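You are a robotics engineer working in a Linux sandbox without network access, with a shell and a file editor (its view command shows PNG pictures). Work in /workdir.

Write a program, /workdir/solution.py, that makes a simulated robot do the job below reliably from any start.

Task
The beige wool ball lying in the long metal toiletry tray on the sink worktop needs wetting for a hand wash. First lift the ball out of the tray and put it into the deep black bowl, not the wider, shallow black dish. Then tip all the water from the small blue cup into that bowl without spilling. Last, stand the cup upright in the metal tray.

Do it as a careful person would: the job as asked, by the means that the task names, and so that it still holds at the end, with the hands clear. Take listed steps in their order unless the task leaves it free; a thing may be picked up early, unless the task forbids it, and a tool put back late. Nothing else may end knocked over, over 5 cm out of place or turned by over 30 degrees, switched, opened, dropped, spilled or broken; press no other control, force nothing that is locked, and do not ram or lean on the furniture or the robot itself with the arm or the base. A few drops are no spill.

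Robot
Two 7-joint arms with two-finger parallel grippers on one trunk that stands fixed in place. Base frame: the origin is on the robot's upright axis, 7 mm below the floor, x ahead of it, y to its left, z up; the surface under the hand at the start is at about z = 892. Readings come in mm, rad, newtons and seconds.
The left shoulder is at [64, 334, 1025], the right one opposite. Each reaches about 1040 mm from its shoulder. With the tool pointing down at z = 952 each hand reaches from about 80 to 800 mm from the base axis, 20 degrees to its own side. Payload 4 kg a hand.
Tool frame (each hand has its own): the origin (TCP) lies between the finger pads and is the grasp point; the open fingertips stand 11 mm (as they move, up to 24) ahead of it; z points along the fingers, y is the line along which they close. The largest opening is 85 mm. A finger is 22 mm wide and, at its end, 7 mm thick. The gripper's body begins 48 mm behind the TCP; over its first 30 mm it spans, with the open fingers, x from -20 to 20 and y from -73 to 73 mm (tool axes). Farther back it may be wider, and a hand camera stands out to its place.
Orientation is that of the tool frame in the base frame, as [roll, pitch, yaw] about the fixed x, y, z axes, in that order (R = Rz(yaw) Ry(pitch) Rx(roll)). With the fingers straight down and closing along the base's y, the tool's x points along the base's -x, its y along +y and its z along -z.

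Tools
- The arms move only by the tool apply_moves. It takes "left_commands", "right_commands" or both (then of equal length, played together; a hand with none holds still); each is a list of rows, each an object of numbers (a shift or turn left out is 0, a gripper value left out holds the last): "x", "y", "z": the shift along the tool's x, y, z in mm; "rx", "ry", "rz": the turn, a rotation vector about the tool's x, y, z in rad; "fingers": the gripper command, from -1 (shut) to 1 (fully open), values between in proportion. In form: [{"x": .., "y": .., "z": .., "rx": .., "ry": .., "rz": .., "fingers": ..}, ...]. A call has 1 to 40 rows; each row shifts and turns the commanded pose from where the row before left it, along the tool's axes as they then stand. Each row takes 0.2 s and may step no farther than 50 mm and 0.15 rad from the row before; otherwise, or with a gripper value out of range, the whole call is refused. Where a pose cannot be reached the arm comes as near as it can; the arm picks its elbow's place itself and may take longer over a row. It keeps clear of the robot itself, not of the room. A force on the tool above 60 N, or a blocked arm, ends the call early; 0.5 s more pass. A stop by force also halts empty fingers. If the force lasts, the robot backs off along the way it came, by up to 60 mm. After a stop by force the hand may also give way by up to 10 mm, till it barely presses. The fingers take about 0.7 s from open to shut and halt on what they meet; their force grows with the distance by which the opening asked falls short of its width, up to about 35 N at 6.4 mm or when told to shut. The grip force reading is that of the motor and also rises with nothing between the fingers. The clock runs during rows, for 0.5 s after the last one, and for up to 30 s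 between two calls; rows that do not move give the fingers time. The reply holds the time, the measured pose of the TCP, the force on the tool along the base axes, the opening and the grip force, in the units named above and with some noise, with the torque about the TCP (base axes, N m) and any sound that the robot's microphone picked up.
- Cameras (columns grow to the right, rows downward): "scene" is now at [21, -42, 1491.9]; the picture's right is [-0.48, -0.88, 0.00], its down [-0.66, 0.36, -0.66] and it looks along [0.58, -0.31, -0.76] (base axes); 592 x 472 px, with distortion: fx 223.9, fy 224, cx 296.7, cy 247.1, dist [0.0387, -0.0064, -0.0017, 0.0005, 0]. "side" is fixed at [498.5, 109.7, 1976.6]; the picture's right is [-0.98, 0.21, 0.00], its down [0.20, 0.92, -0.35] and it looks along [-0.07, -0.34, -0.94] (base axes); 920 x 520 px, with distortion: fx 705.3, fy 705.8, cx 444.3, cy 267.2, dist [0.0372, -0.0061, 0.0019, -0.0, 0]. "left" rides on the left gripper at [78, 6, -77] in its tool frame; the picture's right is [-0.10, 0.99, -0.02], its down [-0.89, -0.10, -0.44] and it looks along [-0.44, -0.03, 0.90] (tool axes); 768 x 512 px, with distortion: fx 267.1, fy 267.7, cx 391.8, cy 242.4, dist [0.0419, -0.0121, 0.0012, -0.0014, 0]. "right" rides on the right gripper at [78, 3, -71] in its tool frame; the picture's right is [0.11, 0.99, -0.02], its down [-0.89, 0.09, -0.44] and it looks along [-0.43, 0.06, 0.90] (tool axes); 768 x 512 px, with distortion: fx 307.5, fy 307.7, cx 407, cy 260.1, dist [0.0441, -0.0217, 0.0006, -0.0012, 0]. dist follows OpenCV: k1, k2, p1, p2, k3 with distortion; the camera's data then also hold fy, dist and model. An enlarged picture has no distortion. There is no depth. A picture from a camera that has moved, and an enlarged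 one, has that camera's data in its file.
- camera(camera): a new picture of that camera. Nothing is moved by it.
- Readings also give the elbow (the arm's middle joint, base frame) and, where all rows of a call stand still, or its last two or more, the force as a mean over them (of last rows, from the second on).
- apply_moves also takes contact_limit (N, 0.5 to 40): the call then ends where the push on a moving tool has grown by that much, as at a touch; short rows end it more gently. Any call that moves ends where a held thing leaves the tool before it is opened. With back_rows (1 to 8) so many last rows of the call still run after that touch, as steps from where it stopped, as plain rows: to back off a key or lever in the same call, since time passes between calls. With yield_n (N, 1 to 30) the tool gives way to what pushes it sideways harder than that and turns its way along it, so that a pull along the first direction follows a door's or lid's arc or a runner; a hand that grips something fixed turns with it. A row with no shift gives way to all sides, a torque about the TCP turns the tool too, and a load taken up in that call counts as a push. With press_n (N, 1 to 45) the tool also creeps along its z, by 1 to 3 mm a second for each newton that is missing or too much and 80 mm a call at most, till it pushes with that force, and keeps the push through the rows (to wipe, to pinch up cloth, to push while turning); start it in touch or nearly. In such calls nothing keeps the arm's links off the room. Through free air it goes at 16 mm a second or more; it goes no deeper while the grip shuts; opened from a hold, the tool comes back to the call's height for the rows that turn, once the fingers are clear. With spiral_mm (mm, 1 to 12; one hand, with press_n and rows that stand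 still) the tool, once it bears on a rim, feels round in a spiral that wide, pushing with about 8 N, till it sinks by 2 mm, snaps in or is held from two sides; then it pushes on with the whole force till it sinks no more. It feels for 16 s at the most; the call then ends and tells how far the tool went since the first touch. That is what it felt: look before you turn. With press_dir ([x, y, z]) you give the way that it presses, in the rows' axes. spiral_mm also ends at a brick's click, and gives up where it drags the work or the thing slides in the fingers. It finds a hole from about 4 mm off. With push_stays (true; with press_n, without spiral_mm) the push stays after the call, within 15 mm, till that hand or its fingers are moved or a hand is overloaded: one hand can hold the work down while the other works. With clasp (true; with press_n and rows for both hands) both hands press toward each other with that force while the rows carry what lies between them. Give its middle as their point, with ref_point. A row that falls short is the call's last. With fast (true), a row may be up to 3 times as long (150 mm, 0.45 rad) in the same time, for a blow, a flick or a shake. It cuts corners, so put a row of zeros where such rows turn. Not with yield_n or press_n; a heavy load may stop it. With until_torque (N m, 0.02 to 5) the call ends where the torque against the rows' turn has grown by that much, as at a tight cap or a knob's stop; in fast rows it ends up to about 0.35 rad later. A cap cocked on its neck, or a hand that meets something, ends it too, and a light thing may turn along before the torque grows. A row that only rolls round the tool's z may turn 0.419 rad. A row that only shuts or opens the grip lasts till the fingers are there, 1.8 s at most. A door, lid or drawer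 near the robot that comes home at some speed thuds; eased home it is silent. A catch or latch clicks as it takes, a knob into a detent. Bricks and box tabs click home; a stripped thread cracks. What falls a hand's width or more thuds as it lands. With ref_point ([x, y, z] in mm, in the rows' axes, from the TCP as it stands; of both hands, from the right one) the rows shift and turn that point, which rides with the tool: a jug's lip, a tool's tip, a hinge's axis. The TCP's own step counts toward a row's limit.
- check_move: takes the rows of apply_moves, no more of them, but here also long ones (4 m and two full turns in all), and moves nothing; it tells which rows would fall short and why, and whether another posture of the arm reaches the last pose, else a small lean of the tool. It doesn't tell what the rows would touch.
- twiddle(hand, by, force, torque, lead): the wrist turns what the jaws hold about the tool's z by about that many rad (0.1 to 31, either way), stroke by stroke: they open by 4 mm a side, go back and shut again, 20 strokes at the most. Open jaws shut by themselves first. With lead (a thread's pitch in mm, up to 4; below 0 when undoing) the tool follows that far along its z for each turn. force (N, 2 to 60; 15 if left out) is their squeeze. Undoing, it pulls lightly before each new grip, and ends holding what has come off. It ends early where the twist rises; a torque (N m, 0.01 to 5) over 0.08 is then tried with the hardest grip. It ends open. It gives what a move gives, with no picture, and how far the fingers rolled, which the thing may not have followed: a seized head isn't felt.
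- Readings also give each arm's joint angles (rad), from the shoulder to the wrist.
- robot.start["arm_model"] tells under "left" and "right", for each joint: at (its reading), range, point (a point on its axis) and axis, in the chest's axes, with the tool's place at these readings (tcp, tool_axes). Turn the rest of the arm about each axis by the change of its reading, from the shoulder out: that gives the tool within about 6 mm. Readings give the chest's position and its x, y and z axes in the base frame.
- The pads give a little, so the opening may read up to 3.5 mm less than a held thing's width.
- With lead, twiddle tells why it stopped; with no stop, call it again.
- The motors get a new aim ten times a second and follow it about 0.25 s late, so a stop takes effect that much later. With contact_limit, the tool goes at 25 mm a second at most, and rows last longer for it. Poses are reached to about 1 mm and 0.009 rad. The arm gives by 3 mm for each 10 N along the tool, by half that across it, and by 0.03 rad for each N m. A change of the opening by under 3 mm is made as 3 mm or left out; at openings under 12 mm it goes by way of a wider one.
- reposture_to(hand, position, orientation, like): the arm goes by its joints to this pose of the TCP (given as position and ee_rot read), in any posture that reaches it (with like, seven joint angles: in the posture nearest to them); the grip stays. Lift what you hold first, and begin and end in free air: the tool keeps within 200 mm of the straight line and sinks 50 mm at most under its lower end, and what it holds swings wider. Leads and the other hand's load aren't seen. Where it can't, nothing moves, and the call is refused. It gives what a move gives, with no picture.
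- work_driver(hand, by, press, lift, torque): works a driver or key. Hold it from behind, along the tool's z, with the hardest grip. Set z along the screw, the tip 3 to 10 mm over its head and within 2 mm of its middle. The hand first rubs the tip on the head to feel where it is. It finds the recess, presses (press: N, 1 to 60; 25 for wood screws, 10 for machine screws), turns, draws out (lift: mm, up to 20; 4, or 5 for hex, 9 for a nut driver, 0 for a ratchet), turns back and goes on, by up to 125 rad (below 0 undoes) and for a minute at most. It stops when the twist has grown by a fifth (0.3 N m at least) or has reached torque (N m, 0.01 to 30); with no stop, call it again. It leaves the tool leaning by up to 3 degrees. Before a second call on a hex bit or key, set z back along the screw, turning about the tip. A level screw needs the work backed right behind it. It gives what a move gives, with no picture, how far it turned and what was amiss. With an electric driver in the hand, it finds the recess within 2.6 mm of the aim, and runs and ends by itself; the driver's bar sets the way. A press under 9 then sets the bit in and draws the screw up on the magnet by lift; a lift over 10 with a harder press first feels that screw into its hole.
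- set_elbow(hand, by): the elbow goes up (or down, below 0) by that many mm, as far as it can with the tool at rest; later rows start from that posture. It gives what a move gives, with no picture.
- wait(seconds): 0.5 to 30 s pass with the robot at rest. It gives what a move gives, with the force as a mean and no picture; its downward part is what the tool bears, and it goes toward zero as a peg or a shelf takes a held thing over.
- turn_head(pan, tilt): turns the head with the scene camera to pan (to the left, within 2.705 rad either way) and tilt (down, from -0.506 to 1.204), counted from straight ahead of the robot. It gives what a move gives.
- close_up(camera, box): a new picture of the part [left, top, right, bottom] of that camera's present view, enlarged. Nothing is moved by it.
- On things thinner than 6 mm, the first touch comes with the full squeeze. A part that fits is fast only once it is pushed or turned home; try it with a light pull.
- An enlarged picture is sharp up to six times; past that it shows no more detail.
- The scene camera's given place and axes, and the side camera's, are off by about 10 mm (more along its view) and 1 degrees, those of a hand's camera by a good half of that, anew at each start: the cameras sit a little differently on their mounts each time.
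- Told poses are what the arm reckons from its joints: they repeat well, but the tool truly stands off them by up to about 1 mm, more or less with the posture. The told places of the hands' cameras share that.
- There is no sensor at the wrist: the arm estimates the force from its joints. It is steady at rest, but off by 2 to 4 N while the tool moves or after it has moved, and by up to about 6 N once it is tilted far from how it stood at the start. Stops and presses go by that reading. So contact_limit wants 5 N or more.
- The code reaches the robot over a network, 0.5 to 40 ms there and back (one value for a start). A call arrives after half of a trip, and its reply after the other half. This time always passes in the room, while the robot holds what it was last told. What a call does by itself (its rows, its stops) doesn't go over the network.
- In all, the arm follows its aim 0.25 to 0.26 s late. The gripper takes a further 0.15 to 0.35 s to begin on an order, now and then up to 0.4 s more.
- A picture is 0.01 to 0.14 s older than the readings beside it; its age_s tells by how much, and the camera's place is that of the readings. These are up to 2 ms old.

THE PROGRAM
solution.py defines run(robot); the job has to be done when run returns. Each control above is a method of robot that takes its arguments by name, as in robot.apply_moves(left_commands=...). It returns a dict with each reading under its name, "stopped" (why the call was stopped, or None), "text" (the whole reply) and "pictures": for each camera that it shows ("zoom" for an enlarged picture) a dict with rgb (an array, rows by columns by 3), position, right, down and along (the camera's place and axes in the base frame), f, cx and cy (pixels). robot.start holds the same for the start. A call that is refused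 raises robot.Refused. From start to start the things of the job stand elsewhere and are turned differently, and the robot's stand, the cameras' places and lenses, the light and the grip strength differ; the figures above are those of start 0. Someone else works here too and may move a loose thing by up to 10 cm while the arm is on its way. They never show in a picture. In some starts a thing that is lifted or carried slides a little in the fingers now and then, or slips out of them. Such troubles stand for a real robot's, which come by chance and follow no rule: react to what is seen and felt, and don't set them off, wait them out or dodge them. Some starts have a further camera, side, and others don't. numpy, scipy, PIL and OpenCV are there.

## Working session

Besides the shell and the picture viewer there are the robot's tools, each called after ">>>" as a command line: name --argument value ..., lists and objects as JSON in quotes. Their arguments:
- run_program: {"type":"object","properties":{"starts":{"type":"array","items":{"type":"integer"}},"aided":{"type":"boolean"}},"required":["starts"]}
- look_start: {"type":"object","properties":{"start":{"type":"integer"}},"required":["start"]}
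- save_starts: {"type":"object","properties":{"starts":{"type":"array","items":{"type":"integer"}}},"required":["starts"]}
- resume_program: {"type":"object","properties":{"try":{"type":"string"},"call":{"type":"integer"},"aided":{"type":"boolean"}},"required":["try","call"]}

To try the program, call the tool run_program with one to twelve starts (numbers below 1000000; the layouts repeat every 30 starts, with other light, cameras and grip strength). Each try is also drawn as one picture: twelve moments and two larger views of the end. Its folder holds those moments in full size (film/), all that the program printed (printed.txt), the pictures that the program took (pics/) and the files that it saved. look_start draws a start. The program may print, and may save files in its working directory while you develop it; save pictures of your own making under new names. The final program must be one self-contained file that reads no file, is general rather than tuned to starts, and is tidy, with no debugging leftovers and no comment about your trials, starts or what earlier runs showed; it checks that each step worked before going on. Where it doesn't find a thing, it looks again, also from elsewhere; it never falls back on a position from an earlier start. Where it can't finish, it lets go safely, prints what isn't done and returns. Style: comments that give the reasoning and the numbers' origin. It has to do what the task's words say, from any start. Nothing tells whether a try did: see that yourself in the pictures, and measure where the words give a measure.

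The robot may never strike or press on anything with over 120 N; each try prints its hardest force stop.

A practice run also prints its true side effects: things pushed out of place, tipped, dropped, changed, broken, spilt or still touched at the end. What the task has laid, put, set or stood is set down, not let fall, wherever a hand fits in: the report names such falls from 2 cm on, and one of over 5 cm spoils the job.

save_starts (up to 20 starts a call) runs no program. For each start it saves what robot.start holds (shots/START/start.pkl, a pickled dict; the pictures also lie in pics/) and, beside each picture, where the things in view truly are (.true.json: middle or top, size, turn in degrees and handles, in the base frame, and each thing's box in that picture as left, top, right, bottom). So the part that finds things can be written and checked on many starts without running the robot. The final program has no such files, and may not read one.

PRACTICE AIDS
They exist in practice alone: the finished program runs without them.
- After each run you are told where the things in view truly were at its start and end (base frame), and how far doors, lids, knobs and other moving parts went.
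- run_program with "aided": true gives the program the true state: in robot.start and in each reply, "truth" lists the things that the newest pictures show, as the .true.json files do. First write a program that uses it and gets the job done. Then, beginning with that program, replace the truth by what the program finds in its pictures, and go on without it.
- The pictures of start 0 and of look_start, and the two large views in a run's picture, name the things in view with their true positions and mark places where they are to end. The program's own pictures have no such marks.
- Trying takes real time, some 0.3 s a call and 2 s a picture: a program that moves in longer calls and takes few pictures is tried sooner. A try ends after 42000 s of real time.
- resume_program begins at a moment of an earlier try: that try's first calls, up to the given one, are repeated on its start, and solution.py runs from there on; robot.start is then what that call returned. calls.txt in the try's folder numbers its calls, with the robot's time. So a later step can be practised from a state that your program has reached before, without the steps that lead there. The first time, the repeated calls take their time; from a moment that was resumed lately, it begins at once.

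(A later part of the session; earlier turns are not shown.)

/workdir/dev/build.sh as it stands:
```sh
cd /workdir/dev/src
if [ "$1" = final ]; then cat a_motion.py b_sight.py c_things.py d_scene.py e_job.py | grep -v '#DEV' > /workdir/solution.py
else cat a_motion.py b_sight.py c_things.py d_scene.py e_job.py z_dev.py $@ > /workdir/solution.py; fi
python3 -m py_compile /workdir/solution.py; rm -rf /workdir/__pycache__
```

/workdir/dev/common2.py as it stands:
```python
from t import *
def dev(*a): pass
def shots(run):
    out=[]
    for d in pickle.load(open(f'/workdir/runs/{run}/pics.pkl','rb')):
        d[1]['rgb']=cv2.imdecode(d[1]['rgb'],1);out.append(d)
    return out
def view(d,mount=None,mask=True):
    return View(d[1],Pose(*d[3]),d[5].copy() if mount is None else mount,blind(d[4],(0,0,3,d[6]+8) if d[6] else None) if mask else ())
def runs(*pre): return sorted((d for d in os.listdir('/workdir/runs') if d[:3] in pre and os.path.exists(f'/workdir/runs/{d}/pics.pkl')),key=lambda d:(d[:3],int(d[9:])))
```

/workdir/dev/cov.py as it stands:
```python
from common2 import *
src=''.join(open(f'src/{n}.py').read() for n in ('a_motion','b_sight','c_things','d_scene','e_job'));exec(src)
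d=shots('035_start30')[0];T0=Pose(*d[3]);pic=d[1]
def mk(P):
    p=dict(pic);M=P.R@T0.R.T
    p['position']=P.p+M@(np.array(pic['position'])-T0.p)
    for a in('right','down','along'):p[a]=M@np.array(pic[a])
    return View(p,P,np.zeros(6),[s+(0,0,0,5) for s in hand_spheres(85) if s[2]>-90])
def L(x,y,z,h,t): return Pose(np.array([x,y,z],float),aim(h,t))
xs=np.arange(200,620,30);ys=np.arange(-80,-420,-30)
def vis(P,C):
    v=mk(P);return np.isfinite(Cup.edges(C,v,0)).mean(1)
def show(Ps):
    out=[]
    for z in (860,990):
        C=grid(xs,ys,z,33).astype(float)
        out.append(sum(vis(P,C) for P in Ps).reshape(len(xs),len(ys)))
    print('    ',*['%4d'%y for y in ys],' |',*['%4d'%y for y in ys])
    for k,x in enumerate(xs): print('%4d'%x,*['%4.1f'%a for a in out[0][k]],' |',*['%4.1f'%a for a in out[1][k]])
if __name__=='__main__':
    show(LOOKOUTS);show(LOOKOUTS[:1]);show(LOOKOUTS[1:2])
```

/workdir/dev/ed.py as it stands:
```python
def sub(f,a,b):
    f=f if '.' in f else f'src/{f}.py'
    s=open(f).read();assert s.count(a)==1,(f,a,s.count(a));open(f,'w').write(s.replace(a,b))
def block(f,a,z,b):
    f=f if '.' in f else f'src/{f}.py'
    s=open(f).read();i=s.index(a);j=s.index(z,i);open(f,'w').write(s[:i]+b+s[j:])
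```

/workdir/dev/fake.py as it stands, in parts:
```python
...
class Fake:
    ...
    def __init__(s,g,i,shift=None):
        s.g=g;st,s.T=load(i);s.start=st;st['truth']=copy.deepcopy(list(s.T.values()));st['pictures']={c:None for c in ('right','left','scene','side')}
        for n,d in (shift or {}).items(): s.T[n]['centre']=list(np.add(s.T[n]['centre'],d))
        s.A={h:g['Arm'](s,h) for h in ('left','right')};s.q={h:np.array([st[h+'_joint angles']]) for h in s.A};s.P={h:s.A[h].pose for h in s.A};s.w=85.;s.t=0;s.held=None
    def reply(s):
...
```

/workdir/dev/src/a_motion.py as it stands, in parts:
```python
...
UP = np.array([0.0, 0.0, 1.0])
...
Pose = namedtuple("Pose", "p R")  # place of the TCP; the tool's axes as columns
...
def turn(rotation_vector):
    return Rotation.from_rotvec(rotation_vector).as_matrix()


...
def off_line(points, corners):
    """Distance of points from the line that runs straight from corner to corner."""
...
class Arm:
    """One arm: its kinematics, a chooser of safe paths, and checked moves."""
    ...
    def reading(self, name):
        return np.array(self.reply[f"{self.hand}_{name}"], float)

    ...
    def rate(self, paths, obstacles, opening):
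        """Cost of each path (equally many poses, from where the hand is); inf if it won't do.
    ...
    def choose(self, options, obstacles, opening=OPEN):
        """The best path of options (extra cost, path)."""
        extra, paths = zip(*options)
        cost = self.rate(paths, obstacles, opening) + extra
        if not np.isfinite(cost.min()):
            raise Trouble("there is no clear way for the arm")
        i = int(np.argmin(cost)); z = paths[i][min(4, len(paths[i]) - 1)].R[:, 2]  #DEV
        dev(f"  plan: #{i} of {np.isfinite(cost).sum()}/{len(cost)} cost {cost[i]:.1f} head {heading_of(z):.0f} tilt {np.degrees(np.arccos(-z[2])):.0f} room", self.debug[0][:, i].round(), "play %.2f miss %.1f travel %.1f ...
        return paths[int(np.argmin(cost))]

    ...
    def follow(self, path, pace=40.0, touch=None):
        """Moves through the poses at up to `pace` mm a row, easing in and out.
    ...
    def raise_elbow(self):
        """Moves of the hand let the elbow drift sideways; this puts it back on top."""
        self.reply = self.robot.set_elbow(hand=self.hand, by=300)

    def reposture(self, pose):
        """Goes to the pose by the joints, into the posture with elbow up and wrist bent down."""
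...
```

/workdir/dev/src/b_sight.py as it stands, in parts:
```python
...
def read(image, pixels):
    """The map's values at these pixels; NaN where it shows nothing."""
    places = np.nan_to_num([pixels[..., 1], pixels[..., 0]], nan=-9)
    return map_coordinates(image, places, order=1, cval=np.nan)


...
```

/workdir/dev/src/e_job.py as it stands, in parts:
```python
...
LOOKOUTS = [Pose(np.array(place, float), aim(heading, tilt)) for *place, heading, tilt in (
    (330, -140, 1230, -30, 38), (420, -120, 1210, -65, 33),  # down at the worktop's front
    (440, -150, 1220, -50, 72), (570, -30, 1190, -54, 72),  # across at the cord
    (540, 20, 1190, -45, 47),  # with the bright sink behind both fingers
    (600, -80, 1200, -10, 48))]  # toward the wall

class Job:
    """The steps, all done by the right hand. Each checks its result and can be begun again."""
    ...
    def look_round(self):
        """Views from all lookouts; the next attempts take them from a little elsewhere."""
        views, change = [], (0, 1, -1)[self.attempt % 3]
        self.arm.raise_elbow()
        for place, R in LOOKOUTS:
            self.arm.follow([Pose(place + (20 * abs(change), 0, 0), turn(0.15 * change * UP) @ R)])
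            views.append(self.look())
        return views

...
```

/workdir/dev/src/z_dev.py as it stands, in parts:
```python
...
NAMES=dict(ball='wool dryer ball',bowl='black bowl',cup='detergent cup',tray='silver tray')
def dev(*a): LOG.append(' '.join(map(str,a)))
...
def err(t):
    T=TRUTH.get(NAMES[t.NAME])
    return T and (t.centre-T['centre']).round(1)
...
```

```bash
cd /workdir/dev; cat > cov2.py <<'E'
from cov import *
import cov
cov.xs=np.arange(200,360,30)
from fake import Fake
class A2(Arm):
    def __init__(s,r,h,reply=None): Arm.__init__(s,r,h,reply or r.start)
g=dict(globals());g['Arm']=A2
def sim(Ps):
    R=Fake(g,0);a=A2(R,'right');a.reposture(LOOKOUTS[0]);a.raise_elbow()
    for P in Ps:
        a.rate([[P]],[(head_distance,40),(lambda p:off_line(p, [(-60, 0, 700), (-60, 0, 1450)]) - 40,60)],85);print('  room',a.debug[0][:,0].round(),'play %.2f miss %.1f travel %.1f'%tuple(d[0] for d in a.debug[1:]),end=' ')
        try:a.follow([P])
        except Trouble as e: print(e,end='')
        print(a.reading('joint angles'))
N=LOOKOUTS[:1]+[L(350,-130,1220,-50,12)]+LOOKOUTS[1:]
print('old -1');sim([Pose(p+(20,0,0),turn(-.15*UP)@R) for p,R in LOOKOUTS])
for c in (0,1,2):
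    Ps=[Pose(p+c*np.array([15,-15,15]),turn(.1*c*UP)@R) for p,R in N];print(c);sim(Ps);show(Ps)
E
python3 cov2.py
```

```text
old -1
  room [ 54. 146.] play 0.22 miss 0.0 travel 0.2 [ 0.72  0.08 -0.46  1.4   0.69  1.82 -1.74]
  room [ 85. 175.] play 0.00 miss 20.4 travel 0.8 the arm fell short of its aim[ 0.72  0.49 -0.26  0.86  0.66  2.04 -2.  ]
  room [138. 202.] play 0.00 miss 0.0 travel 0.8 [ 0.93  0.49 -0.19  1.35  1.16  2.   -2.04]
  room [145. 203.] play 0.00 miss 17.5 travel 1.5 the arm fell short of its aim[ 0.96  1.16  0.02  0.1   1.36  2.04 -1.39]
  room [317. 202.] play 0.00 miss 304.7 travel 1.3 the arm fell short of its aim[0.82 1.98 0.3  0.03 1.42 2.04 0.14]
  room [182. 223.] play 0.02 miss 0.5 travel 2.8 [ 0.64  0.39 -0.19  1.21  0.87  1.24 -1.29]
0
  room [ 48. 138.] play 0.30 miss 0.0 travel 0.0 [ 0.73 -0.01 -0.48  1.49  0.66  1.74 -1.64]
  room [ 60. 153.] play 0.19 miss 0.0 travel 0.6 [ 0.53  0.13 -0.31  1.19  0.26  1.85 -1.64]
  room [149. 235.] play 0.04 miss 0.0 travel 0.6 [ 0.74  0.39 -0.27  1.02  0.64  2.   -1.94]
  room [119. 181.] play 0.05 miss 0.0 travel 0.8 [ 0.96  0.38 -0.25  1.53  1.17  1.93 -2.07]
  room [126. 188.] play 0.07 miss 0.0 travel 1.0 [ 0.96  0.87 -0.15  0.74  1.33  1.97 -1.75]
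  room [194. 203.] play 0.07 miss 0.0 travel 0.4 [ 0.93  0.81 -0.32  0.52  1.1   1.97 -1.58]
  room [181. 219.] play 0.16 miss 0.1 travel 1.5 [ 0.38  0.32 -0.53  1.36  0.95  1.16 -1.26]
      -80 -110 -140 -170 -200 -230 -260 -290 -320 -350 -380 -410  |  -80 -110 -140 -170 -200 -230 -260 -290 -320 -350 -380 -410
 200  2.2  2.0  2.0  2.0  2.4  2.5  2.5  2.5  2.5  2.7  2.8  3.2  |  1.9  1.6  1.6  1.8  2.2  2.1  2.0  2.2  2.6  2.8  3.1  3.2
 230  2.5  2.2  2.0  2.0  2.4  2.8  3.2  2.9  2.7  3.1  3.5  3.8  |  2.1  1.8  1.7  2.0  2.1  2.2  2.0  2.3  2.5  3.0  3.3  3.2
 260  2.7  2.5  2.4  2.4  2.9  3.2  3.6  3.5  3.6  3.8  4.0  4.3  |  2.3  2.0  2.0  2.5  2.5  2.3  2.1  2.4  2.6  3.1  3.3  3.3
 290  3.0  2.8  2.6  2.8  3.1  3.8  3.8  3.7  4.1  4.4  4.7  5.0  |  2.7  2.4  2.4  2.4  2.9  2.9  2.9  2.9  2.9  3.5  3.3  3.3
 320  3.0  3.0  3.1  3.2  3.5  3.9  4.0  4.2  4.5  4.7  4.8  4.8  |  2.7  2.6  2.9  3.0  3.3  3.4  3.5  3.7  3.8  3.7  3.8  3.4
 350  3.0  3.0  3.1  3.6  3.9  4.2  4.5  4.6  4.7  4.9  4.9  4.6  |  2.7  3.2  3.3  3.7  4.2  4.2  4.2  4.4  4.1  3.9  4.0  3.7
1
  room [ 54. 146.] play 0.35 miss 0.0 travel 0.2 [ 0.68 -0.08 -0.42  1.5   0.63  1.66 -1.45]
  room [ 74. 169.] play 0.18 miss 0.0 travel 0.6 [ 0.52  0.12 -0.25  1.15  0.25  1.86 -1.46]
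  room [152. 236.] play 0.09 miss 0.0 travel 0.6 [ 0.73  0.35 -0.23  1.03  0.65  1.95 -1.79]
  room [116. 179.] play 0.11 miss 0.0 travel 0.9 [ 0.93  0.29 -0.23  1.61  1.21  1.81 -2.  ]
  room [122. 188.] play 0.20 miss 0.0 travel 0.9 [ 0.93  0.77 -0.15  0.9   1.32  1.84 -1.76]
  room [179. 209.] play 0.18 miss 0.0 travel 0.5 [ 0.88  0.71 -0.32  0.66  1.06  1.86 -1.53]
  room [178. 228.] play 0.27 miss 0.0 travel 1.5 [ 0.29  0.27 -0.51  1.36  0.84  1.04 -1.07]
      -80 -110 -140 -170 -200 -230 -260 -290 -320 -350 -380 -410  |  -80 -110 -140 -170 -200 -230 -260 -290 -320 -350 -380 -410
 200  2.6  2.3  2.0  2.0  2.0  2.1  2.1  2.1  2.2  2.4  2.3  2.5  |  1.8  1.8  1.6  1.3  1.5  1.9  2.2  2.0  2.0  2.3  2.5  3.0
 230  2.7  2.5  2.2  2.0  2.0  2.0  2.3  2.4  2.4  2.5  2.6  2.8  |  2.0  2.1  1.7  1.6  1.9  2.0  2.2  2.0  2.0  2.5  2.8  3.1
 260  2.9  2.7  2.5  2.3  2.0  2.0  2.6  2.9  3.0  2.7  2.9  3.2  |  2.4  2.3  2.0  1.9  2.0  2.1  2.2  2.0  2.3  2.5  2.9  3.2
 290  3.0  2.9  2.7  2.5  2.4  2.8  3.1  3.3  3.5  3.3  3.6  3.7  |  2.7  2.6  2.3  2.0  2.2  2.4  2.5  2.1  2.4  2.6  2.9  3.4
 320  3.0  3.0  3.0  2.8  2.9  3.1  3.6  3.8  3.7  3.7  4.1  4.3  |  2.8  2.7  2.5  2.5  2.7  2.8  3.0  3.0  3.0  2.9  3.2  3.1
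 350  3.2  3.1  3.0  3.0  3.2  3.4  3.8  4.1  4.2  4.1  4.5  4.7  |  2.6  3.0  2.8  3.0  3.2  3.4  3.6  3.6  3.7  3.7  3.5  3.5
2
  room [ 56. 149.] play 0.36 miss 0.0 travel 0.5 [ 0.65 -0.14 -0.34  1.5   0.59  1.58 -1.25]
  room [ 93. 188.] play 0.17 miss 0.0 travel 0.7 [ 0.51  0.12 -0.18  1.1   0.24  1.88 -1.29]
  room [154. 238.] play 0.15 miss 0.0 travel 0.6 [ 0.72  0.3  -0.18  1.04  0.65  1.89 -1.64]
  room [115. 182.] play 0.18 miss 0.0 travel 1.0 [ 0.91  0.2  -0.2   1.68  1.25  1.68 -1.92]
  room [122. 188.] play 0.33 miss 0.0 travel 0.8 [ 0.9   0.67 -0.13  1.04  1.31  1.71 -1.75]
  room [168. 216.] play 0.30 miss 0.0 travel 0.5 [ 0.83  0.63 -0.3   0.76  1.01  1.75 -1.46]
  room [175. 235.] play 0.39 miss 0.0 travel 1.5 [ 0.2   0.24 -0.48  1.35  0.7   0.94 -0.84]
      -80 -110 -140 -170 -200 -230 -260 -290 -320 -350 -380 -410  |  -80 -110 -140 -170 -200 -230 -260 -290 -320 -350 -380 -410
 200  2.7  2.6  2.4  2.0  2.0  1.9  2.0  2.0  1.9  2.0  2.1  2.0  |  1.5  1.8  1.9  1.6  1.0  1.2  1.5  2.1  2.0  2.0  2.1  2.3
 230  3.0  2.7  2.5  2.1  2.0  2.0  2.0  2.0  2.0  2.0  2.2  2.4  |  1.9  2.1  2.1  1.7  1.5  1.8  2.1  2.2  2.0  2.0  2.3  2.5
 260  3.0  2.8  2.7  2.4  2.1  2.0  2.0  2.0  2.3  2.3  2.3  2.6  |  2.2  2.4  2.2  2.0  1.8  1.8  2.0  2.1  2.0  2.0  2.5  2.7
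 290  3.0  3.0  2.8  2.6  2.5  2.3  2.2  2.2  2.5  2.7  2.7  2.8  |  2.6  2.7  2.6  2.2  2.0  2.0  2.0  2.1  2.0  2.2  2.5  2.8
 320  3.0  3.0  3.0  2.8  2.6  2.6  2.6  2.9  3.1  3.2  3.2  3.4  |  2.7  3.0  2.7  2.5  2.3  2.0  2.4  2.5  2.2  2.4  2.6  2.9
 350  2.9  3.1  3.1  3.0  3.0  2.9  3.0  3.4  3.6  3.7  3.6  3.8  |  2.6  2.9  2.9  2.7  2.5  2.8  2.8  2.9  3.0  3.0  2.9  3.1
```

```bash
cd /workdir/dev; python3 - <<'E'
s=open('cov2.py').read()
s=s[:s.index('N=LOOK')]+'''
print('old');sim(LOOKOUTS)
N=[L(*a) for a in ((330,-140,1230,-30,38),(340,-130,1220,-50,12),(410,-130,1210,-63,33),(440,-150,1220,-46,72),(570,-40,1190,-51,72),(540,10,1190,-42,47),(600,-80,1200,-10,48))]
for c in (0,1,2):
    Ps=[Pose(p+c*np.array([10,0,10]),turn(.1*c*UP)@R) for p,R in N];print(c);sim(Ps);show(Ps)
'''
open('cov2.py','w').write(s)
E
python3 cov2.py
```

```text
old
  room [ 48. 138.] play 0.30 miss 0.0 travel 0.0 [ 0.73 -0.01 -0.48  1.49  0.66  1.74 -1.64]
  room [ 59. 150.] play 0.02 miss 0.0 travel 0.8 [ 0.7   0.4  -0.35  1.02  0.67  2.02 -1.96]
  room [124. 184.] play 0.03 miss 0.0 travel 0.8 [ 0.91  0.39 -0.32  1.53  1.19  1.95 -2.08]
  room [133. 193.] play 0.05 miss 0.0 travel 1.0 [ 0.94  0.88 -0.21  0.73  1.37  1.99 -1.75]
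  room [199. 207.] play 0.06 miss 0.0 travel 0.4 [ 0.91  0.81 -0.38  0.52  1.15  1.99 -1.59]
  room [187. 223.] play 0.14 miss 0.1 travel 1.5 [ 0.33  0.33 -0.61  1.35  0.98  1.18 -1.28]
0
  room [ 48. 138.] play 0.30 miss 0.0 travel 0.0 [ 0.73 -0.01 -0.48  1.49  0.66  1.74 -1.64]
  room [ 59. 152.] play 0.19 miss 0.0 travel 0.6 [ 0.54  0.11 -0.31  1.21  0.25  1.85 -1.66]
  room [143. 231.] play 0.07 miss 0.0 travel 0.6 [ 0.73  0.34 -0.29  1.09  0.64  1.97 -1.93]
  room [115. 174.] play 0.08 miss 0.0 travel 0.8 [ 0.94  0.34 -0.29  1.59  1.19  1.88 -2.07]
  room [125. 186.] play 0.13 miss 0.0 travel 0.9 [ 0.94  0.8  -0.19  0.88  1.33  1.91 -1.81]
  room [184. 209.] play 0.13 miss 0.0 travel 0.4 [ 0.88  0.73 -0.36  0.68  1.08  1.9  -1.62]
  room [180. 227.] play 0.23 miss 0.0 travel 1.3 [ 0.37  0.32 -0.54  1.36  0.95  1.16 -1.27]
      -80 -110 -140 -170 -200 -230 -260 -290 -320 -350 -380 -410  |  -80 -110 -140 -170 -200 -230 -260 -290 -320 -350 -380 -410
 200  2.5  2.2  2.0  2.0  1.9  2.1  2.2  2.3  2.5  2.7  2.8  3.0  |  2.0  1.7  1.5  1.6  2.1  2.1  2.0  2.2  2.6  2.8  3.0  2.9
 230  2.7  2.5  2.2  2.0  2.0  2.3  2.7  2.7  2.6  2.9  3.2  3.4  |  2.2  2.1  1.8  1.9  2.1  2.0  2.0  2.3  2.5  2.9  3.2  2.9
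 260  2.9  2.6  2.5  2.4  2.5  2.9  3.1  3.5  3.4  3.4  3.6  3.9  |  2.4  2.5  2.0  2.1  2.2  2.2  2.1  2.4  2.6  2.9  3.1  3.0
 290  3.0  3.0  2.8  2.7  3.0  3.4  3.7  3.7  3.7  4.0  4.3  4.5  |  2.8  2.6  2.4  2.4  2.6  2.8  2.9  2.8  2.8  3.0  3.0  3.1
 320  3.1  3.0  3.0  3.1  3.3  3.6  4.0  4.2  4.1  4.5  4.7  4.6  |  2.9  2.8  2.8  2.9  3.1  3.2  3.3  3.5  3.5  3.4  3.1  3.0
 350  3.2  3.0  3.1  3.3  3.7  3.9  4.4  4.3  4.4  4.7  4.5  4.6  |  2.7  3.0  3.4  3.5  3.7  4.0  4.0  4.0  3.8  3.6  3.7  3.5
1
  room [ 50. 142.] play 0.34 miss 0.0 travel 0.2 [ 0.7  -0.05 -0.45  1.49  0.65  1.67 -1.5 ]
  room [ 64. 159.] play 0.18 miss 0.0 travel 0.6 [ 0.54  0.12 -0.29  1.17  0.25  1.86 -1.53]
  room [144. 230.] play 0.11 miss 0.0 travel 0.6 [ 0.73  0.32 -0.27  1.09  0.65  1.93 -1.82]
  room [109. 170.] play 0.13 miss 0.0 travel 0.9 [ 0.93  0.28 -0.28  1.64  1.23  1.79 -2.02]
  room [119. 180.] play 0.23 miss 0.0 travel 0.8 [ 0.92  0.73 -0.19  0.99  1.34  1.81 -1.8 ]
  room [174. 211.] play 0.23 miss 0.0 travel 0.5 [ 0.86  0.68 -0.37  0.75  1.07  1.82 -1.56]
  room [177. 231.] play 0.32 miss 0.0 travel 1.3 [ 0.31  0.29 -0.54  1.36  0.88  1.07 -1.12]
      -80 -110 -140 -170 -200 -230 -260 -290 -320 -350 -380 -410  |  -80 -110 -140 -170 -200 -230 -260 -290 -320 -350 -380 -410
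 200  2.7  2.4  2.0  2.0  2.0  1.9  1.9  1.8  2.1  2.3  2.4  2.5  |  2.0  1.9  1.5  1.4  1.5  1.9  2.0  2.0  2.3  2.5  2.8  3.0
 230  2.8  2.6  2.3  2.0  2.0  1.7  2.0  2.0  2.2  2.5  2.8  2.9  |  2.3  2.2  1.8  1.7  1.8  2.0  2.0  2.0  2.4  2.7  2.9  3.0
 260  3.0  2.7  2.6  2.4  2.3  2.2  2.4  2.7  2.5  2.6  3.0  3.2  |  2.5  2.4  2.0  2.0  2.0  2.0  1.8  2.1  2.4  2.7  3.0  3.0
 290  3.0  3.0  2.8  2.6  2.6  2.6  2.9  3.2  3.4  3.5  3.4  3.5  |  2.9  2.7  2.4  2.2  2.0  2.4  2.3  2.4  2.6  2.8  3.0  3.0
 320  3.0  3.0  3.0  3.0  2.9  3.1  3.6  3.6  3.7  3.7  4.1  4.2  |  2.9  2.8  2.6  2.5  2.7  2.7  3.0  3.0  2.9  3.0  3.0  3.0
 350  3.2  3.1  3.0  3.0  3.2  3.3  3.6  4.1  4.1  4.1  4.4  4.4  |  2.8  3.0  2.9  3.0  3.1  3.3  3.4  3.5  3.6  3.2  3.0  2.9
2
  room [ 51. 143.] play 0.35 miss 0.0 travel 0.3 [ 0.68 -0.09 -0.41  1.49  0.62  1.61 -1.36]
  room [ 72. 167.] play 0.17 miss 0.0 travel 0.7 [ 0.55  0.13 -0.27  1.12  0.25  1.87 -1.41]
  room [143. 229.] play 0.15 miss 0.0 travel 0.6 [ 0.73  0.29 -0.25  1.09  0.66  1.89 -1.7 ]
  room [104. 166.] play 0.18 miss 0.0 travel 0.9 [ 0.92  0.21 -0.28  1.69  1.26  1.69 -1.96]
  room [116. 177.] play 0.33 miss 0.0 travel 0.8 [ 0.91  0.66 -0.19  1.08  1.35  1.71 -1.79]
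  room [166. 215.] play 0.32 miss 0.0 travel 0.5 [ 0.83  0.63 -0.36  0.81  1.04  1.73 -1.49]
  room [173. 236.] play 0.41 miss 0.0 travel 1.3 [ 0.24  0.27 -0.54  1.35  0.79  0.98 -0.95]
      -80 -110 -140 -170 -200 -230 -260 -290 -320 -350 -380 -410  |  -80 -110 -140 -170 -200 -230 -260 -290 -320 -350 -380 -410
 200  2.9  2.6  2.2  2.0  2.0  1.8  1.9  1.7  1.9  2.0  2.0  2.2  |  1.9  2.0  1.7  1.2  1.3  1.5  1.9  2.0  2.0  2.2  2.4  2.7
 230  3.0  2.7  2.5  2.2  2.0  1.8  1.8  1.8  1.8  2.1  2.2  2.4  |  2.3  2.2  1.9  1.7  1.5  1.9  1.9  2.0  2.0  2.3  2.5  3.0
 260  3.0  2.8  2.6  2.4  2.2  2.0  1.8  2.0  2.0  2.2  2.5  2.8  |  2.6  2.4  2.4  1.9  1.7  1.9  1.8  2.0  2.2  2.5  2.8  3.0
 290  3.0  3.0  2.8  2.6  2.4  2.5  2.2  2.1  2.6  2.4  2.9  3.1  |  3.0  2.8  2.5  2.2  1.8  1.9  2.0  2.0  2.3  2.6  3.0  3.0
 320  3.0  3.0  3.0  2.9  2.7  2.7  2.6  2.9  3.1  3.3  3.3  3.4  |  3.0  2.9  2.6  2.5  2.3  2.2  2.4  2.6  2.6  2.7  3.0  2.8
 350  3.2  3.1  3.0  3.0  3.0  3.1  3.3  3.4  3.5  3.7  3.8  4.0  |  2.8  3.0  2.9  2.7  2.8  2.8  2.8  3.1  3.1  2.9  2.8  2.9
```

```bash
cd /workdir/dev; python3 - <<'E'
from ed import *
block('e_job',"    (330, -140, 1230, -30, 38)","    (600, -80",'''    (330, -140, 1230, -30, 38),  # down at the worktop
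    (340, -130, 1220, -50, 12), (410, -130, 1210, -63, 33),  # at its front, past the fingers
    (440, -150, 1220, -46, 72), (570, -40, 1190, -51, 72),  # across at the cord
    (540, 10, 1190, -42, 47),  # with the bright sink behind both fingers
''')
sub('e_job',"(0, 1, -1)[self.attempt % 3]","self.attempt % 3")
sub('e_job',"place + (20 * abs(change), 0, 0), turn(0.15 * change * UP) @ R","place + 10 * change * UP, turn(0.1 * change * UP) @ R")
E
cat > src/survey3.py <<'E'


_survey=Job.survey
def survey(job):
    for job.attempt in (2,1,0):
        try:
            _survey(job);S=job.scene
            dev('  attempt',job.attempt,*[f'{n} {t.score:.2f} {err(t)}' for n in NAMES for t in [getattr(S,n)]])
        except Trouble as e:
            dev('  attempt',job.attempt,'FAIL',e)
            if not job.attempt: raise
Job.survey=survey
E
sed -i 's/np.array(\[10,0,10\])/np.array([0,0,10])/' cov2.py; python3 cov2.py | tail -28; bash build.sh survey3.py
```

```text
  room [ 57. 151.] play 0.18 miss 0.0 travel 0.6 [ 0.55  0.1  -0.3   1.19  0.25  1.86 -1.55]
  room [138. 226.] play 0.10 miss 0.0 travel 0.6 [ 0.73  0.3  -0.29  1.11  0.65  1.94 -1.84]
  room [104. 163.] play 0.12 miss 0.0 travel 0.8 [ 0.94  0.27 -0.31  1.65  1.22  1.81 -2.03]
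  room [115. 174.] play 0.21 miss 0.0 travel 0.8 [ 0.93  0.72 -0.21  1.01  1.34  1.83 -1.82]
  room [171. 211.] play 0.22 miss 0.0 travel 0.5 [ 0.86  0.66 -0.38  0.78  1.07  1.82 -1.58]
  room [172. 231.] play 0.31 miss 0.0 travel 1.3 [ 0.31  0.27 -0.55  1.38  0.88  1.07 -1.14]
      -80 -110 -140 -170 -200 -230 -260 -290 -320 -350 -380 -410  |  -80 -110 -140 -170 -200 -230 -260 -290 -320 -350 -380 -410
 200  2.7  2.5  2.0  2.0  2.0  1.9  1.9  1.8  2.2  2.3  2.6  2.5  |  2.2  1.9  1.6  1.6  1.7  2.1  2.0  2.0  2.3  2.5  2.8  3.0
 230  2.8  2.6  2.4  2.2  2.0  1.7  2.0  2.2  2.3  2.5  2.8  3.0  |  2.3  2.2  1.9  1.8  1.8  2.0  2.0  2.0  2.4  2.7  3.0  3.1
 260  3.0  2.8  2.6  2.5  2.4  2.4  2.5  2.8  2.7  2.8  3.1  3.3  |  2.6  2.6  2.2  2.0  1.9  2.0  2.0  2.2  2.4  2.7  3.0  3.0
 290  3.0  3.0  2.9  2.7  2.6  2.8  3.0  3.3  3.5  3.6  3.7  3.7  |  3.0  2.7  2.5  2.3  2.3  2.4  2.6  2.5  2.7  2.8  2.8  3.0
 320  3.1  3.0  3.0  3.0  3.1  3.3  3.6  3.8  3.9  3.9  4.3  4.3  |  2.8  3.0  2.7  2.7  2.8  2.9  3.2  3.1  3.1  2.9  3.0  2.9
 350  3.2  3.1  3.0  3.2  3.4  3.4  3.8  4.3  4.2  4.2  4.4  4.4  |  2.7  3.0  3.0  3.2  3.3  3.5  3.7  3.7  3.7  3.3  3.3  3.0
2
  room [ 41. 137.] play 0.34 miss 0.0 travel 0.3 [ 0.71 -0.11 -0.43  1.5   0.62  1.64 -1.39]
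  room [ 55. 153.] play 0.17 miss 0.0 travel 0.6 [ 0.57  0.09 -0.28  1.16  0.25  1.87 -1.44]
  room [132. 220.] play 0.14 miss 0.0 travel 0.6 [ 0.74  0.26 -0.28  1.13  0.65  1.9  -1.75]
  room [ 96. 152.] play 0.16 miss 0.0 travel 0.9 [ 0.93  0.2  -0.32  1.71  1.24  1.73 -1.98]
  room [107. 165.] play 0.30 miss 0.0 travel 0.8 [ 0.92  0.64 -0.23  1.13  1.35  1.74 -1.83]
  room [160. 214.] play 0.30 miss 0.0 travel 0.5 [ 0.84  0.6  -0.4   0.86  1.05  1.74 -1.53]
  room [165. 235.] play 0.39 miss 0.0 travel 1.4 [ 0.24  0.23 -0.56  1.4   0.79  0.98 -0.98]
      -80 -110 -140 -170 -200 -230 -260 -290 -320 -350 -380 -410  |  -80 -110 -140 -170 -200 -230 -260 -290 -320 -350 -380 -410
 200  3.0  2.7  2.4  2.0  2.0  1.8  1.8  1.8  1.8  2.1  2.1  2.3  |  2.2  2.2  1.8  1.6  1.5  1.7  2.1  2.0  2.0  2.3  2.5  2.9
 230  3.0  2.8  2.5  2.3  2.0  2.0  1.7  1.9  1.9  2.1  2.4  2.7  |  2.5  2.3  2.2  1.8  1.6  1.9  1.8  2.0  2.1  2.5  2.8  3.0
 260  3.0  3.0  2.7  2.6  2.4  2.3  2.1  2.1  2.2  2.3  2.7  3.0  |  2.8  2.7  2.5  2.0  1.8  1.8  1.9  2.0  2.3  2.5  2.8  3.0
 290  3.0  3.0  3.0  2.8  2.6  2.6  2.5  2.6  2.9  3.0  3.2  3.3  |  3.0  2.8  2.6  2.4  2.1  2.1  2.2  2.0  2.4  2.7  3.0  2.9
 320  3.0  3.1  3.0  3.0  3.0  2.9  3.2  3.3  3.4  3.6  3.7  3.8  |  2.8  3.0  2.8  2.6  2.5  2.5  2.7  3.0  2.8  2.8  2.9  3.0
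 350  3.3  3.2  3.1  3.1  3.2  3.2  3.3  3.7  4.1  4.0  4.0  4.3  |  2.8  3.0  3.0  2.9  3.1  3.2  3.2  3.3  3.4  3.2  2.8  2.8
```

>>> run_program --starts '[60,74,42,70,68]' --aided true

```text
start 60: the program ran to its end; ended at 177 s after 100 calls; force stops 0; side effects: none; picture: runs/036_start60/film.png
truly, at the start (base frame, mm): wool dryer ball middle [801.0, -220.0, 928.0], turned -75.0 degrees; black bowl middle [416.0, -239.0, 933.0], turned 94.0 degrees; detergent cup middle [262.0, -272.0, 907.0], turned 138.0 degrees; silver tray middle [796.0, -310.0, 900.0], turned 178.0 degrees; hair dryer cord middle [325.0, -371.0, 916.0]; hair dryer stand middle [649.0, -382.0, 1166.0], turned 177.0 degrees; hair dryer middle [662.0, -373.0, 1460.0], turned 160.0 degrees
truly, at the end (base frame, mm): wool dryer ball middle [410.0, -264.0, 929.0], turned -151.0 degrees; black bowl middle [416.0, -239.0, 933.0], turned 94.0 degrees; detergent cup middle [799.0, -240.0, 910.0], turned 175.0 degrees; silver tray middle [796.0, -310.0, 900.0], turned 178.0 degrees; faucet spout middle [782.0, 125.0, 990.0], turned to 0.0 degrees (shut -40.0, open 40.0); hair dryer middle [662.0, -373.0, 1460.0], turned 160.0 degrees; hair dryer stand middle [649.0, -382.0, 1166.0], turned 177.0 degrees; cold tap middle [837.0, 68.0, 932.0], turned to 0.0 degrees (shut 0.0, open 120.0); hair oil bottle middle [787.0, -338.0, 970.0], turned -112.0 degrees; hand cream tube middle [798.0, -396.0, 986.0], turned -127.0 degrees; hot tap middle [842.0, 187.0, 932.0], turned to 0.0 degrees (shut 0.0, open 120.0)
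truly, parts that move: faucet spout turns from -40 (shut) to 40 (open) degrees: 0 at the start, 0 to 0 on the way, 0 at the end; cold tap turns from 0 (shut) to 120 (open) degrees: 0 at the start, 0 to 0 on the way, 0 at the end; hot tap turns from 0 (shut) to 120 (open) degrees: 0 at the start, 0 to 0 on the way, 0 at the end; hair drawer slides from 0 (shut) to 360 (open) mm: 0 at the start, 0 to 0 on the way, 0 at the end
The job is done.

start 74: the program ran to its end; ended at 169 s after 100 calls; force stops 0; side effects: none; picture: runs/036_start74/film.png
truly, at the start (base frame, mm): wool dryer ball middle [771.0, -218.0, 916.0], turned -47.0 degrees; black bowl middle [483.0, -275.0, 920.0], turned -178.0 degrees; detergent cup middle [268.0, -203.0, 894.0], turned -161.0 degrees; silver tray middle [786.0, -297.0, 888.0], turned -178.0 degrees; hair dryer cord middle [322.0, -398.0, 903.0]; hair dryer switch middle [621.0, -382.0, 1452.0], slid to 0.0 (shut 0.0, open 23.0); faucet spout middle [736.0, 136.0, 978.0], turned to 0.0 degrees (shut -40.0, open 40.0); hair dryer stand middle [646.0, -381.0, 1154.0], turned -178.0 degrees; hair dryer middle [658.0, -371.0, 1447.0], turned 165.0 degrees
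truly, at the end (base frame, mm): wool dryer ball middle [477.0, -302.0, 917.0], turned -124.0 degrees; black bowl middle [483.0, -275.0, 920.0], turned -178.0 degrees; detergent cup middle [783.0, -226.0, 898.0], turned -107.0 degrees; silver tray middle [787.0, -297.0, 888.0], turned -178.0 degrees; faucet spout middle [736.0, 136.0, 978.0], turned to 0.0 degrees (shut -40.0, open 40.0); hair dryer middle [658.0, -371.0, 1447.0], turned 165.0 degrees; cold tap middle [796.0, 84.0, 920.0], turned to 0.0 degrees (shut 0.0, open 120.0); hair dryer stand middle [646.0, -381.0, 1154.0], turned -178.0 degrees; hair dryer switch middle [621.0, -382.0, 1452.0], slid to 0.0 (shut 0.0, open 23.0); hair oil bottle middle [780.0, -326.0, 951.0], turned -108.0 degrees; hot tap middle [791.0, 203.0, 920.0], turned to 0.0 degrees (shut 0.0, open 120.0); hand cream tube middle [796.0, -383.0, 968.0], turned -123.0 degrees
truly, parts that move: hair dryer switch slides from 0 (shut) to 23 (open) mm: 0 at the start, 0 to 0 on the way, 0 at the end; faucet spout turns from -40 (shut) to 40 (open) degrees: 0 at the start, 0 to 0 on the way, 0 at the end; cold tap turns from 0 (shut) to 120 (open) degrees: 0 at the start, 0 to 0 on the way, 0 at the end; hot tap turns from 0 (shut) to 120 (open) degrees: 0 at the start, 0 to 0 on the way, 0 at the end; hair drawer slides from 0 (shut) to 360 (open) mm: 0 at the start, 0 to 0 on the way, 0 at the end
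The job is done.

start 42: the program ran to its end; ended at 182 s after 100 calls; force stops 0; side effects: none; picture: runs/036_start42/film.png
truly, at the start (base frame, mm): wool dryer ball middle [840.0, -195.0, 985.0], turned 103.0 degrees; black bowl middle [452.0, -407.0, 990.0], turned -64.0 degrees; detergent cup middle [281.0, -203.0, 961.0], turned -50.0 degrees; silver tray middle [850.0, -292.0, 955.0], turned -179.0 degrees; hair dryer cord middle [344.0, -388.0, 971.0]; hair drawer middle [445.0, -316.0, 809.0], slid to 0.0 (shut 0.0, open 388.0); hair dryer stand middle [693.0, -380.0, 1241.0], turned -179.0 degrees
truly, at the end (base frame, mm): wool dryer ball middle [472.0, -438.0, 987.0], turned 53.0 degrees; black bowl middle [452.0, -407.0, 990.0], turned -64.0 degrees; detergent cup middle [851.0, -218.0, 965.0], turned -35.0 degrees; silver tray middle [850.0, -292.0, 955.0], turned -179.0 degrees; faucet spout middle [805.0, 174.0, 1051.0], turned to 0.0 degrees (shut -40.0, open 40.0); hair dryer stand middle [693.0, -380.0, 1241.0], turned -179.0 degrees; hair oil bottle middle [842.0, -323.0, 1023.0], turned -109.0 degrees; cold tap middle [868.0, 116.0, 989.0], turned to 0.0 degrees (shut 0.0, open 120.0); hand cream tube middle [858.0, -385.0, 1051.0], turned -124.0 degrees
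truly, parts that move: hair drawer slides from 0 (shut) to 388 (open) mm: 0 at the start, 0 to 0 on the way, 0 at the end; faucet spout turns from -40 (shut) to 40 (open) degrees: 0 at the start, 0 to 0 on the way, 0 at the end; cold tap turns from 0 (shut) to 120 (open) degrees: 0 at the start, 0 to 0 on the way, 0 at the end; hot tap turns from 0 (shut) to 120 (open) degrees: 0 at the start, 0 to 0 on the way, 0 at the end; washing machine power button slides from 0 (shut) to 4 (open) mm: -0 at the start, -0 to -0 on the way, -0 at the end
The job is done.

start 70: the program ran to its end; ended at 173 s after 100 calls; force stops 0; side effects: none; picture: runs/036_start70/film.png
truly, at the start (base frame, mm): wool dryer ball middle [750.0, -256.0, 888.0], turned -63.0 degrees; black bowl middle [403.0, -346.0, 892.0], turned 69.0 degrees; detergent cup middle [236.0, -272.0, 867.0], turned 35.0 degrees; silver tray middle [749.0, -323.0, 861.0], turned 178.0 degrees; hair dryer cord middle [300.0, -369.0, 876.0]; hair dryer switch middle [587.0, -382.0, 1401.0], slid to 0.0 (shut 0.0, open 22.0); hair dryer stand middle [611.0, -384.0, 1116.0], turned 177.0 degrees; faucet spout middle [746.0, 100.0, 947.0], turned to 0.0 degrees (shut -40.0, open 40.0); hair dryer middle [623.0, -376.0, 1397.0], turned 159.0 degrees; washing machine power button middle [551.0, -711.0, 987.0], slid to -0.0 (shut 0.0, open 4.0); curling iron middle [501.0, -766.0, 1381.0], turned 177.0 degrees; cold tap middle [798.0, 45.0, 892.0], turned to 0.0 degrees (shut 0.0, open 120.0)
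truly, at the end (base frame, mm): wool dryer ball middle [385.0, -368.0, 889.0], turned -135.0 degrees; black bowl middle [403.0, -346.0, 892.0], turned 69.0 degrees; detergent cup middle [750.0, -258.0, 871.0], turned 105.0 degrees; silver tray middle [749.0, -323.0, 861.0], turned 178.0 degrees; hair dryer middle [623.0, -376.0, 1397.0], turned 159.0 degrees; faucet spout middle [746.0, 100.0, 947.0], turned to 0.0 degrees (shut -40.0, open 40.0); hair dryer switch middle [587.0, -382.0, 1401.0], slid to 0.0 (shut 0.0, open 22.0); cold tap middle [798.0, 45.0, 892.0], turned to 0.0 degrees (shut 0.0, open 120.0); hair dryer stand middle [611.0, -384.0, 1116.0], turned 177.0 degrees; hair oil bottle middle [741.0, -350.0, 928.0], turned -112.0 degrees; hot tap middle [805.0, 159.0, 892.0], turned to 0.0 degrees (shut 0.0, open 120.0)
truly, parts that move: hair dryer switch slides from 0 (shut) to 22 (open) mm: 0 at the start, 0 to 0 on the way, 0 at the end; faucet spout turns from -40 (shut) to 40 (open) degrees: 0 at the start, 0 to 0 on the way, 0 at the end; washing machine power button slides from 0 (shut) to 4 (open) mm: -0 at the start, -0 to -0 on the way, -0 at the end; cold tap turns from 0 (shut) to 120 (open) degrees: 0 at the start, 0 to 0 on the way, 0 at the end; hot tap turns from 0 (shut) to 120 (open) degrees: 0 at the start, 0 to 0 on the way, 0 at the end; hair drawer slides from 0 (shut) to 345 (open) mm: 0 at the start, 0 to 0 on the way, 0 at the end
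The job is done.

start 68: the program ran to its end; ended at 171 s after 100 calls; force stops 0; side effects: none; picture: runs/036_start68/film.png
truly, at the start (base frame, mm): wool dryer ball middle [873.0, -67.0, 1013.0], turned 66.0 degrees; black bowl middle [563.0, -138.0, 1018.0], turned -174.0 degrees; detergent cup middle [347.0, -124.0, 989.0], turned 165.0 degrees; silver tray middle [896.0, -143.0, 982.0], turned -173.0 degrees; hair dryer cord middle [397.0, -284.0, 999.0]; hair drawer middle [491.0, -201.0, 835.0], slid to 0.0 (shut 0.0, open 393.0); hair dryer stand middle [749.0, -241.0, 1273.0], turned -174.0 degrees; faucet spout middle [806.0, 329.0, 1080.0], turned to 0.0 degrees (shut -40.0, open 40.0)
truly, at the end (base frame, mm): wool dryer ball middle [579.0, -159.0, 1015.0], turned 34.0 degrees; black bowl middle [563.0, -138.0, 1018.0], turned -174.0 degrees; detergent cup middle [884.0, -71.0, 993.0], turned -155.0 degrees; silver tray middle [896.0, -143.0, 982.0], turned -173.0 degrees; hair dryer stand middle [749.0, -241.0, 1273.0], turned -174.0 degrees; hair oil bottle middle [891.0, -175.0, 1054.0], turned -103.0 degrees; hair dryer cord middle [397.0, -284.0, 999.0]; hand cream tube middle [914.0, -236.0, 1079.0], turned -118.0 degrees; hair drawer middle [491.0, -201.0, 835.0], slid to 0.0 (shut 0.0, open 393.0); hair dryer middle [761.0, -228.0, 1592.0], turned 169.0 degrees
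truly, parts that move: hair drawer slides from 0 (shut) to 393 (open) mm: 0 at the start, 0 to 0 on the way, 0 at the end; faucet spout turns from -40 (shut) to 40 (open) degrees: 0 at the start, 0 to 0 on the way, 0 at the end; cold tap turns from 0 (shut) to 120 (open) degrees: 0 at the start, 0 to 0 on the way, 0 at the end
The job is done.
```

```bash
cd /workdir/runs; grep -H "attempt\|fingers\|cord" 036*/log.txt | sed 's/_start//;s/.log.txt//'; cat ../dev/c10.py
```

```text
03642:fingers [0.79 0.59] [ 0.  -4.5  9. ]
03642:cord [ 393 -371  149   10  -13    0] 18.458904
03642:  attempt 2 ball 0.93 [-0.2  0.4 -1. ] bowl 0.61 [-2.1  0.1 -0.6] cup 0.89 [0.9 0.9 0.4] tray 0.84 [4.1 1.2 1.5]
03642:fingers [0.79 0.74] [ 0.  -4.5  9. ]
03642:cord [ 400 -384  170  -30  -19    0] 20.086262
03642:  attempt 1 ball 0.93 [ 0.2  0.3 -1.7] bowl 0.62 [-2.  -0.6 -1.2] cup 0.84 [ 0.8  0.9 -0.3] tray 0.82 [4.7 0.9 0.8]
03642:fingers [0.78 0.7 ] [ 0.  -4.5  9. ]
03642:cord [ 398 -380  170  -20  -15    0] 19.421755
03642:  attempt 0 ball 0.89 [-0.8  0.6 -2.3] bowl 0.62 [-3.   0.1 -1.9] cup 0.86 [-0.3  1.3 -0.9] tray 0.81 [2.9 0.7 0.2]
03660:fingers [0.77 0.79] [ 6. -3.  6.]
03660:cord [ 402 -397  181  -68  -20    0] 22.54643
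03660:  attempt 2 ball 0.99 [ 0.   0.1 -0.9] bowl 0.89 [-0.1 -0.9 -0.3] cup 0.89 [-1.1  0.3 -0.8] tray 0.93 [2.4 0.  1.5]
03660:fingers [0.78 0.79] [ 6. -3.  6.]
03660:cord [ 395 -389  169  -49  -19    0] 29.968529
03660:  attempt 1 ball 0.99 [ 1.5 -0.8 -1.7] bowl 0.89 [ 0.2 -1.4 -1.1] cup 0.83 [-0.6 -0.3 -1.9] tray 0.87 [1.5 0.5 0.5]
03660:fingers [0.78 0.78] [ 6. -3.  6.]
03660:cord [ 396 -387  170  -48  -21    0] 32.981316
03660:  attempt 0 ball 0.99 [-0.3 -0.2 -0.7] bowl 0.90 [-0.1 -1.3 -0.1] cup 0.83 [-0.3 -0.1 -0.7] tray 0.89 [2.8 1.5 1.7]
03668:fingers [0.77 0.53] [3.  1.5 0. ]
03668:cord [ 450 -281  167  -11  -15    0] 18.664356
03668:  attempt 2 ball 0.88 [ 3.  -0.4 -4.4] bowl 0.74 [ 0.   0.  -2.7] cup 0.93 [-0.3  0.  -3. ] tray 0.83 [ 2.7 -1.9 -1.2]
03668:fingers [0.79 0.74] [1.5 1.5 3. ]
03668:cord [ 464 -290  156   -9  -21    0] 17.1764
03668:  attempt 1 ball 0.92 [ 0.5 -0.9 -0.6] bowl 0.78 [-0.  -1.   0.6] cup 0.93 [ 0.6 -0.8  1. ] tray 0.81 [ 1.  -1.   2.9]
03668:fingers [0.8  0.74] [1.5 1.5 3. ]
03668:cord [ 462 -293  176  -22  -18    0] 20.274986
03668:  attempt 0 ball 0.89 [ 3.1  0.3 -4.6] bowl 0.75 [ 0.   0.4 -2.9] cup 0.93 [-0.4  0.6 -3.3] tray 0.84 [ 1.2 -1.3 -1.4]
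03670:fingers [0.78 0.8 ] [-1.5  0.  -6. ]
03670:cord [ 357 -362  132    5  -10    0] 21.352953
03670:  attempt 2 ball 0.96 [ 0.4 -0.2 -0.5] bowl 0.79 [-0.5 -0.9  0.6] cup 0.90 [-1.8  1.4  0.3] tray 0.96 [2.  0.8 1.8]
03670:fingers [0.75 0.79] [-1.5  0.  -6. ]
03670:cord [ 355 -359  134    6   -9    0] 20.85962
03670:  attempt 1 ball 0.97 [ 1.7 -1.3 -1. ] bowl 0.79 [ 0.5 -1.9  0.3] cup 0.90 [-0.9  0.9 -0.1] tray 0.97 [ 3.4 -0.7  1.4]
03670:fingers [0.78 0.79] [-1.5  0.  -6. ]
03670:cord [ 376 -389  167  -53  -22    0] 24.783903
03670:  attempt 0 ball 0.97 [ 2.3 -2.4 -1.7] bowl 0.77 [ 0.3 -2.6 -0.4] cup 0.91 [-1.2  0.5 -0.9] tray 0.97 [ 5.8 -2.2  0.6]
03674:fingers [0.78 0.79] [ 3.  -1.5  9. ]
03674:cord [ 380 -389  162  -12  -17    0] 21.51197
03674:  attempt 2 ball 0.98 [-0.2  0.8 -2.5] bowl 0.88 [-0.4 -1.  -1.4] cup 0.74 [-0.   0.4 -1.8] tray 0.96 [ 0.8  0.7 -0.4]
03674:fingers [0.76 0.78] [ 3.  -1.5  9. ]
03674:cord [ 394 -412  175  -38  -20    0] 24.457758
03674:  attempt 1 ball 0.95 [ 0.6  0.4 -3.7] bowl 0.87 [-0.4 -1.4 -2.4] cup 0.68 [-0.7  0.4 -3. ] tray 0.96 [ 1.8  0.5 -1.6]
03674:fingers [0.58 0.79] [ 3.  -1.5  9. ]
03674:cord [ 392 -406  178  -41  -22    0] 28.371601
03674:  attempt 0 ball 0.96 [ 0.1  0.9 -3.1] bowl 0.85 [-0.6 -1.3 -1.8] cup 0.75 [-0.4 -0.  -2.3] tray 0.96 [ 4.2  2.6 -1. ]
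from t import *
for run in sorted(os.listdir('/workdir/runs')):
    s=int(run[9:])
    if run[:3]<'022' or not os.path.exists(f'/workdir/runs/{run}/pics.pkl'): continue
    D=pickle.load(open(f'/workdir/runs/{run}/pics.pkl','rb'));T=D[-1][2]
    ref=s if s in SHOTS else s%30
    S,T0=load(ref)
    if 'hair dryer cord' not in T: continue
    a,b=cordline(T);a0,b0=cordline(T0)
    if norm(a-a0)>8 or norm(b-b0)>8 or S['right_position'][0]>450 or s%30==9: print(run,ref,np.round(S['right_position']),a-a0,b-b0,[(t['centre'],t['yaw']) for t in (T0.get('hair dryer'),T.get('hair dryer')) if t])
```

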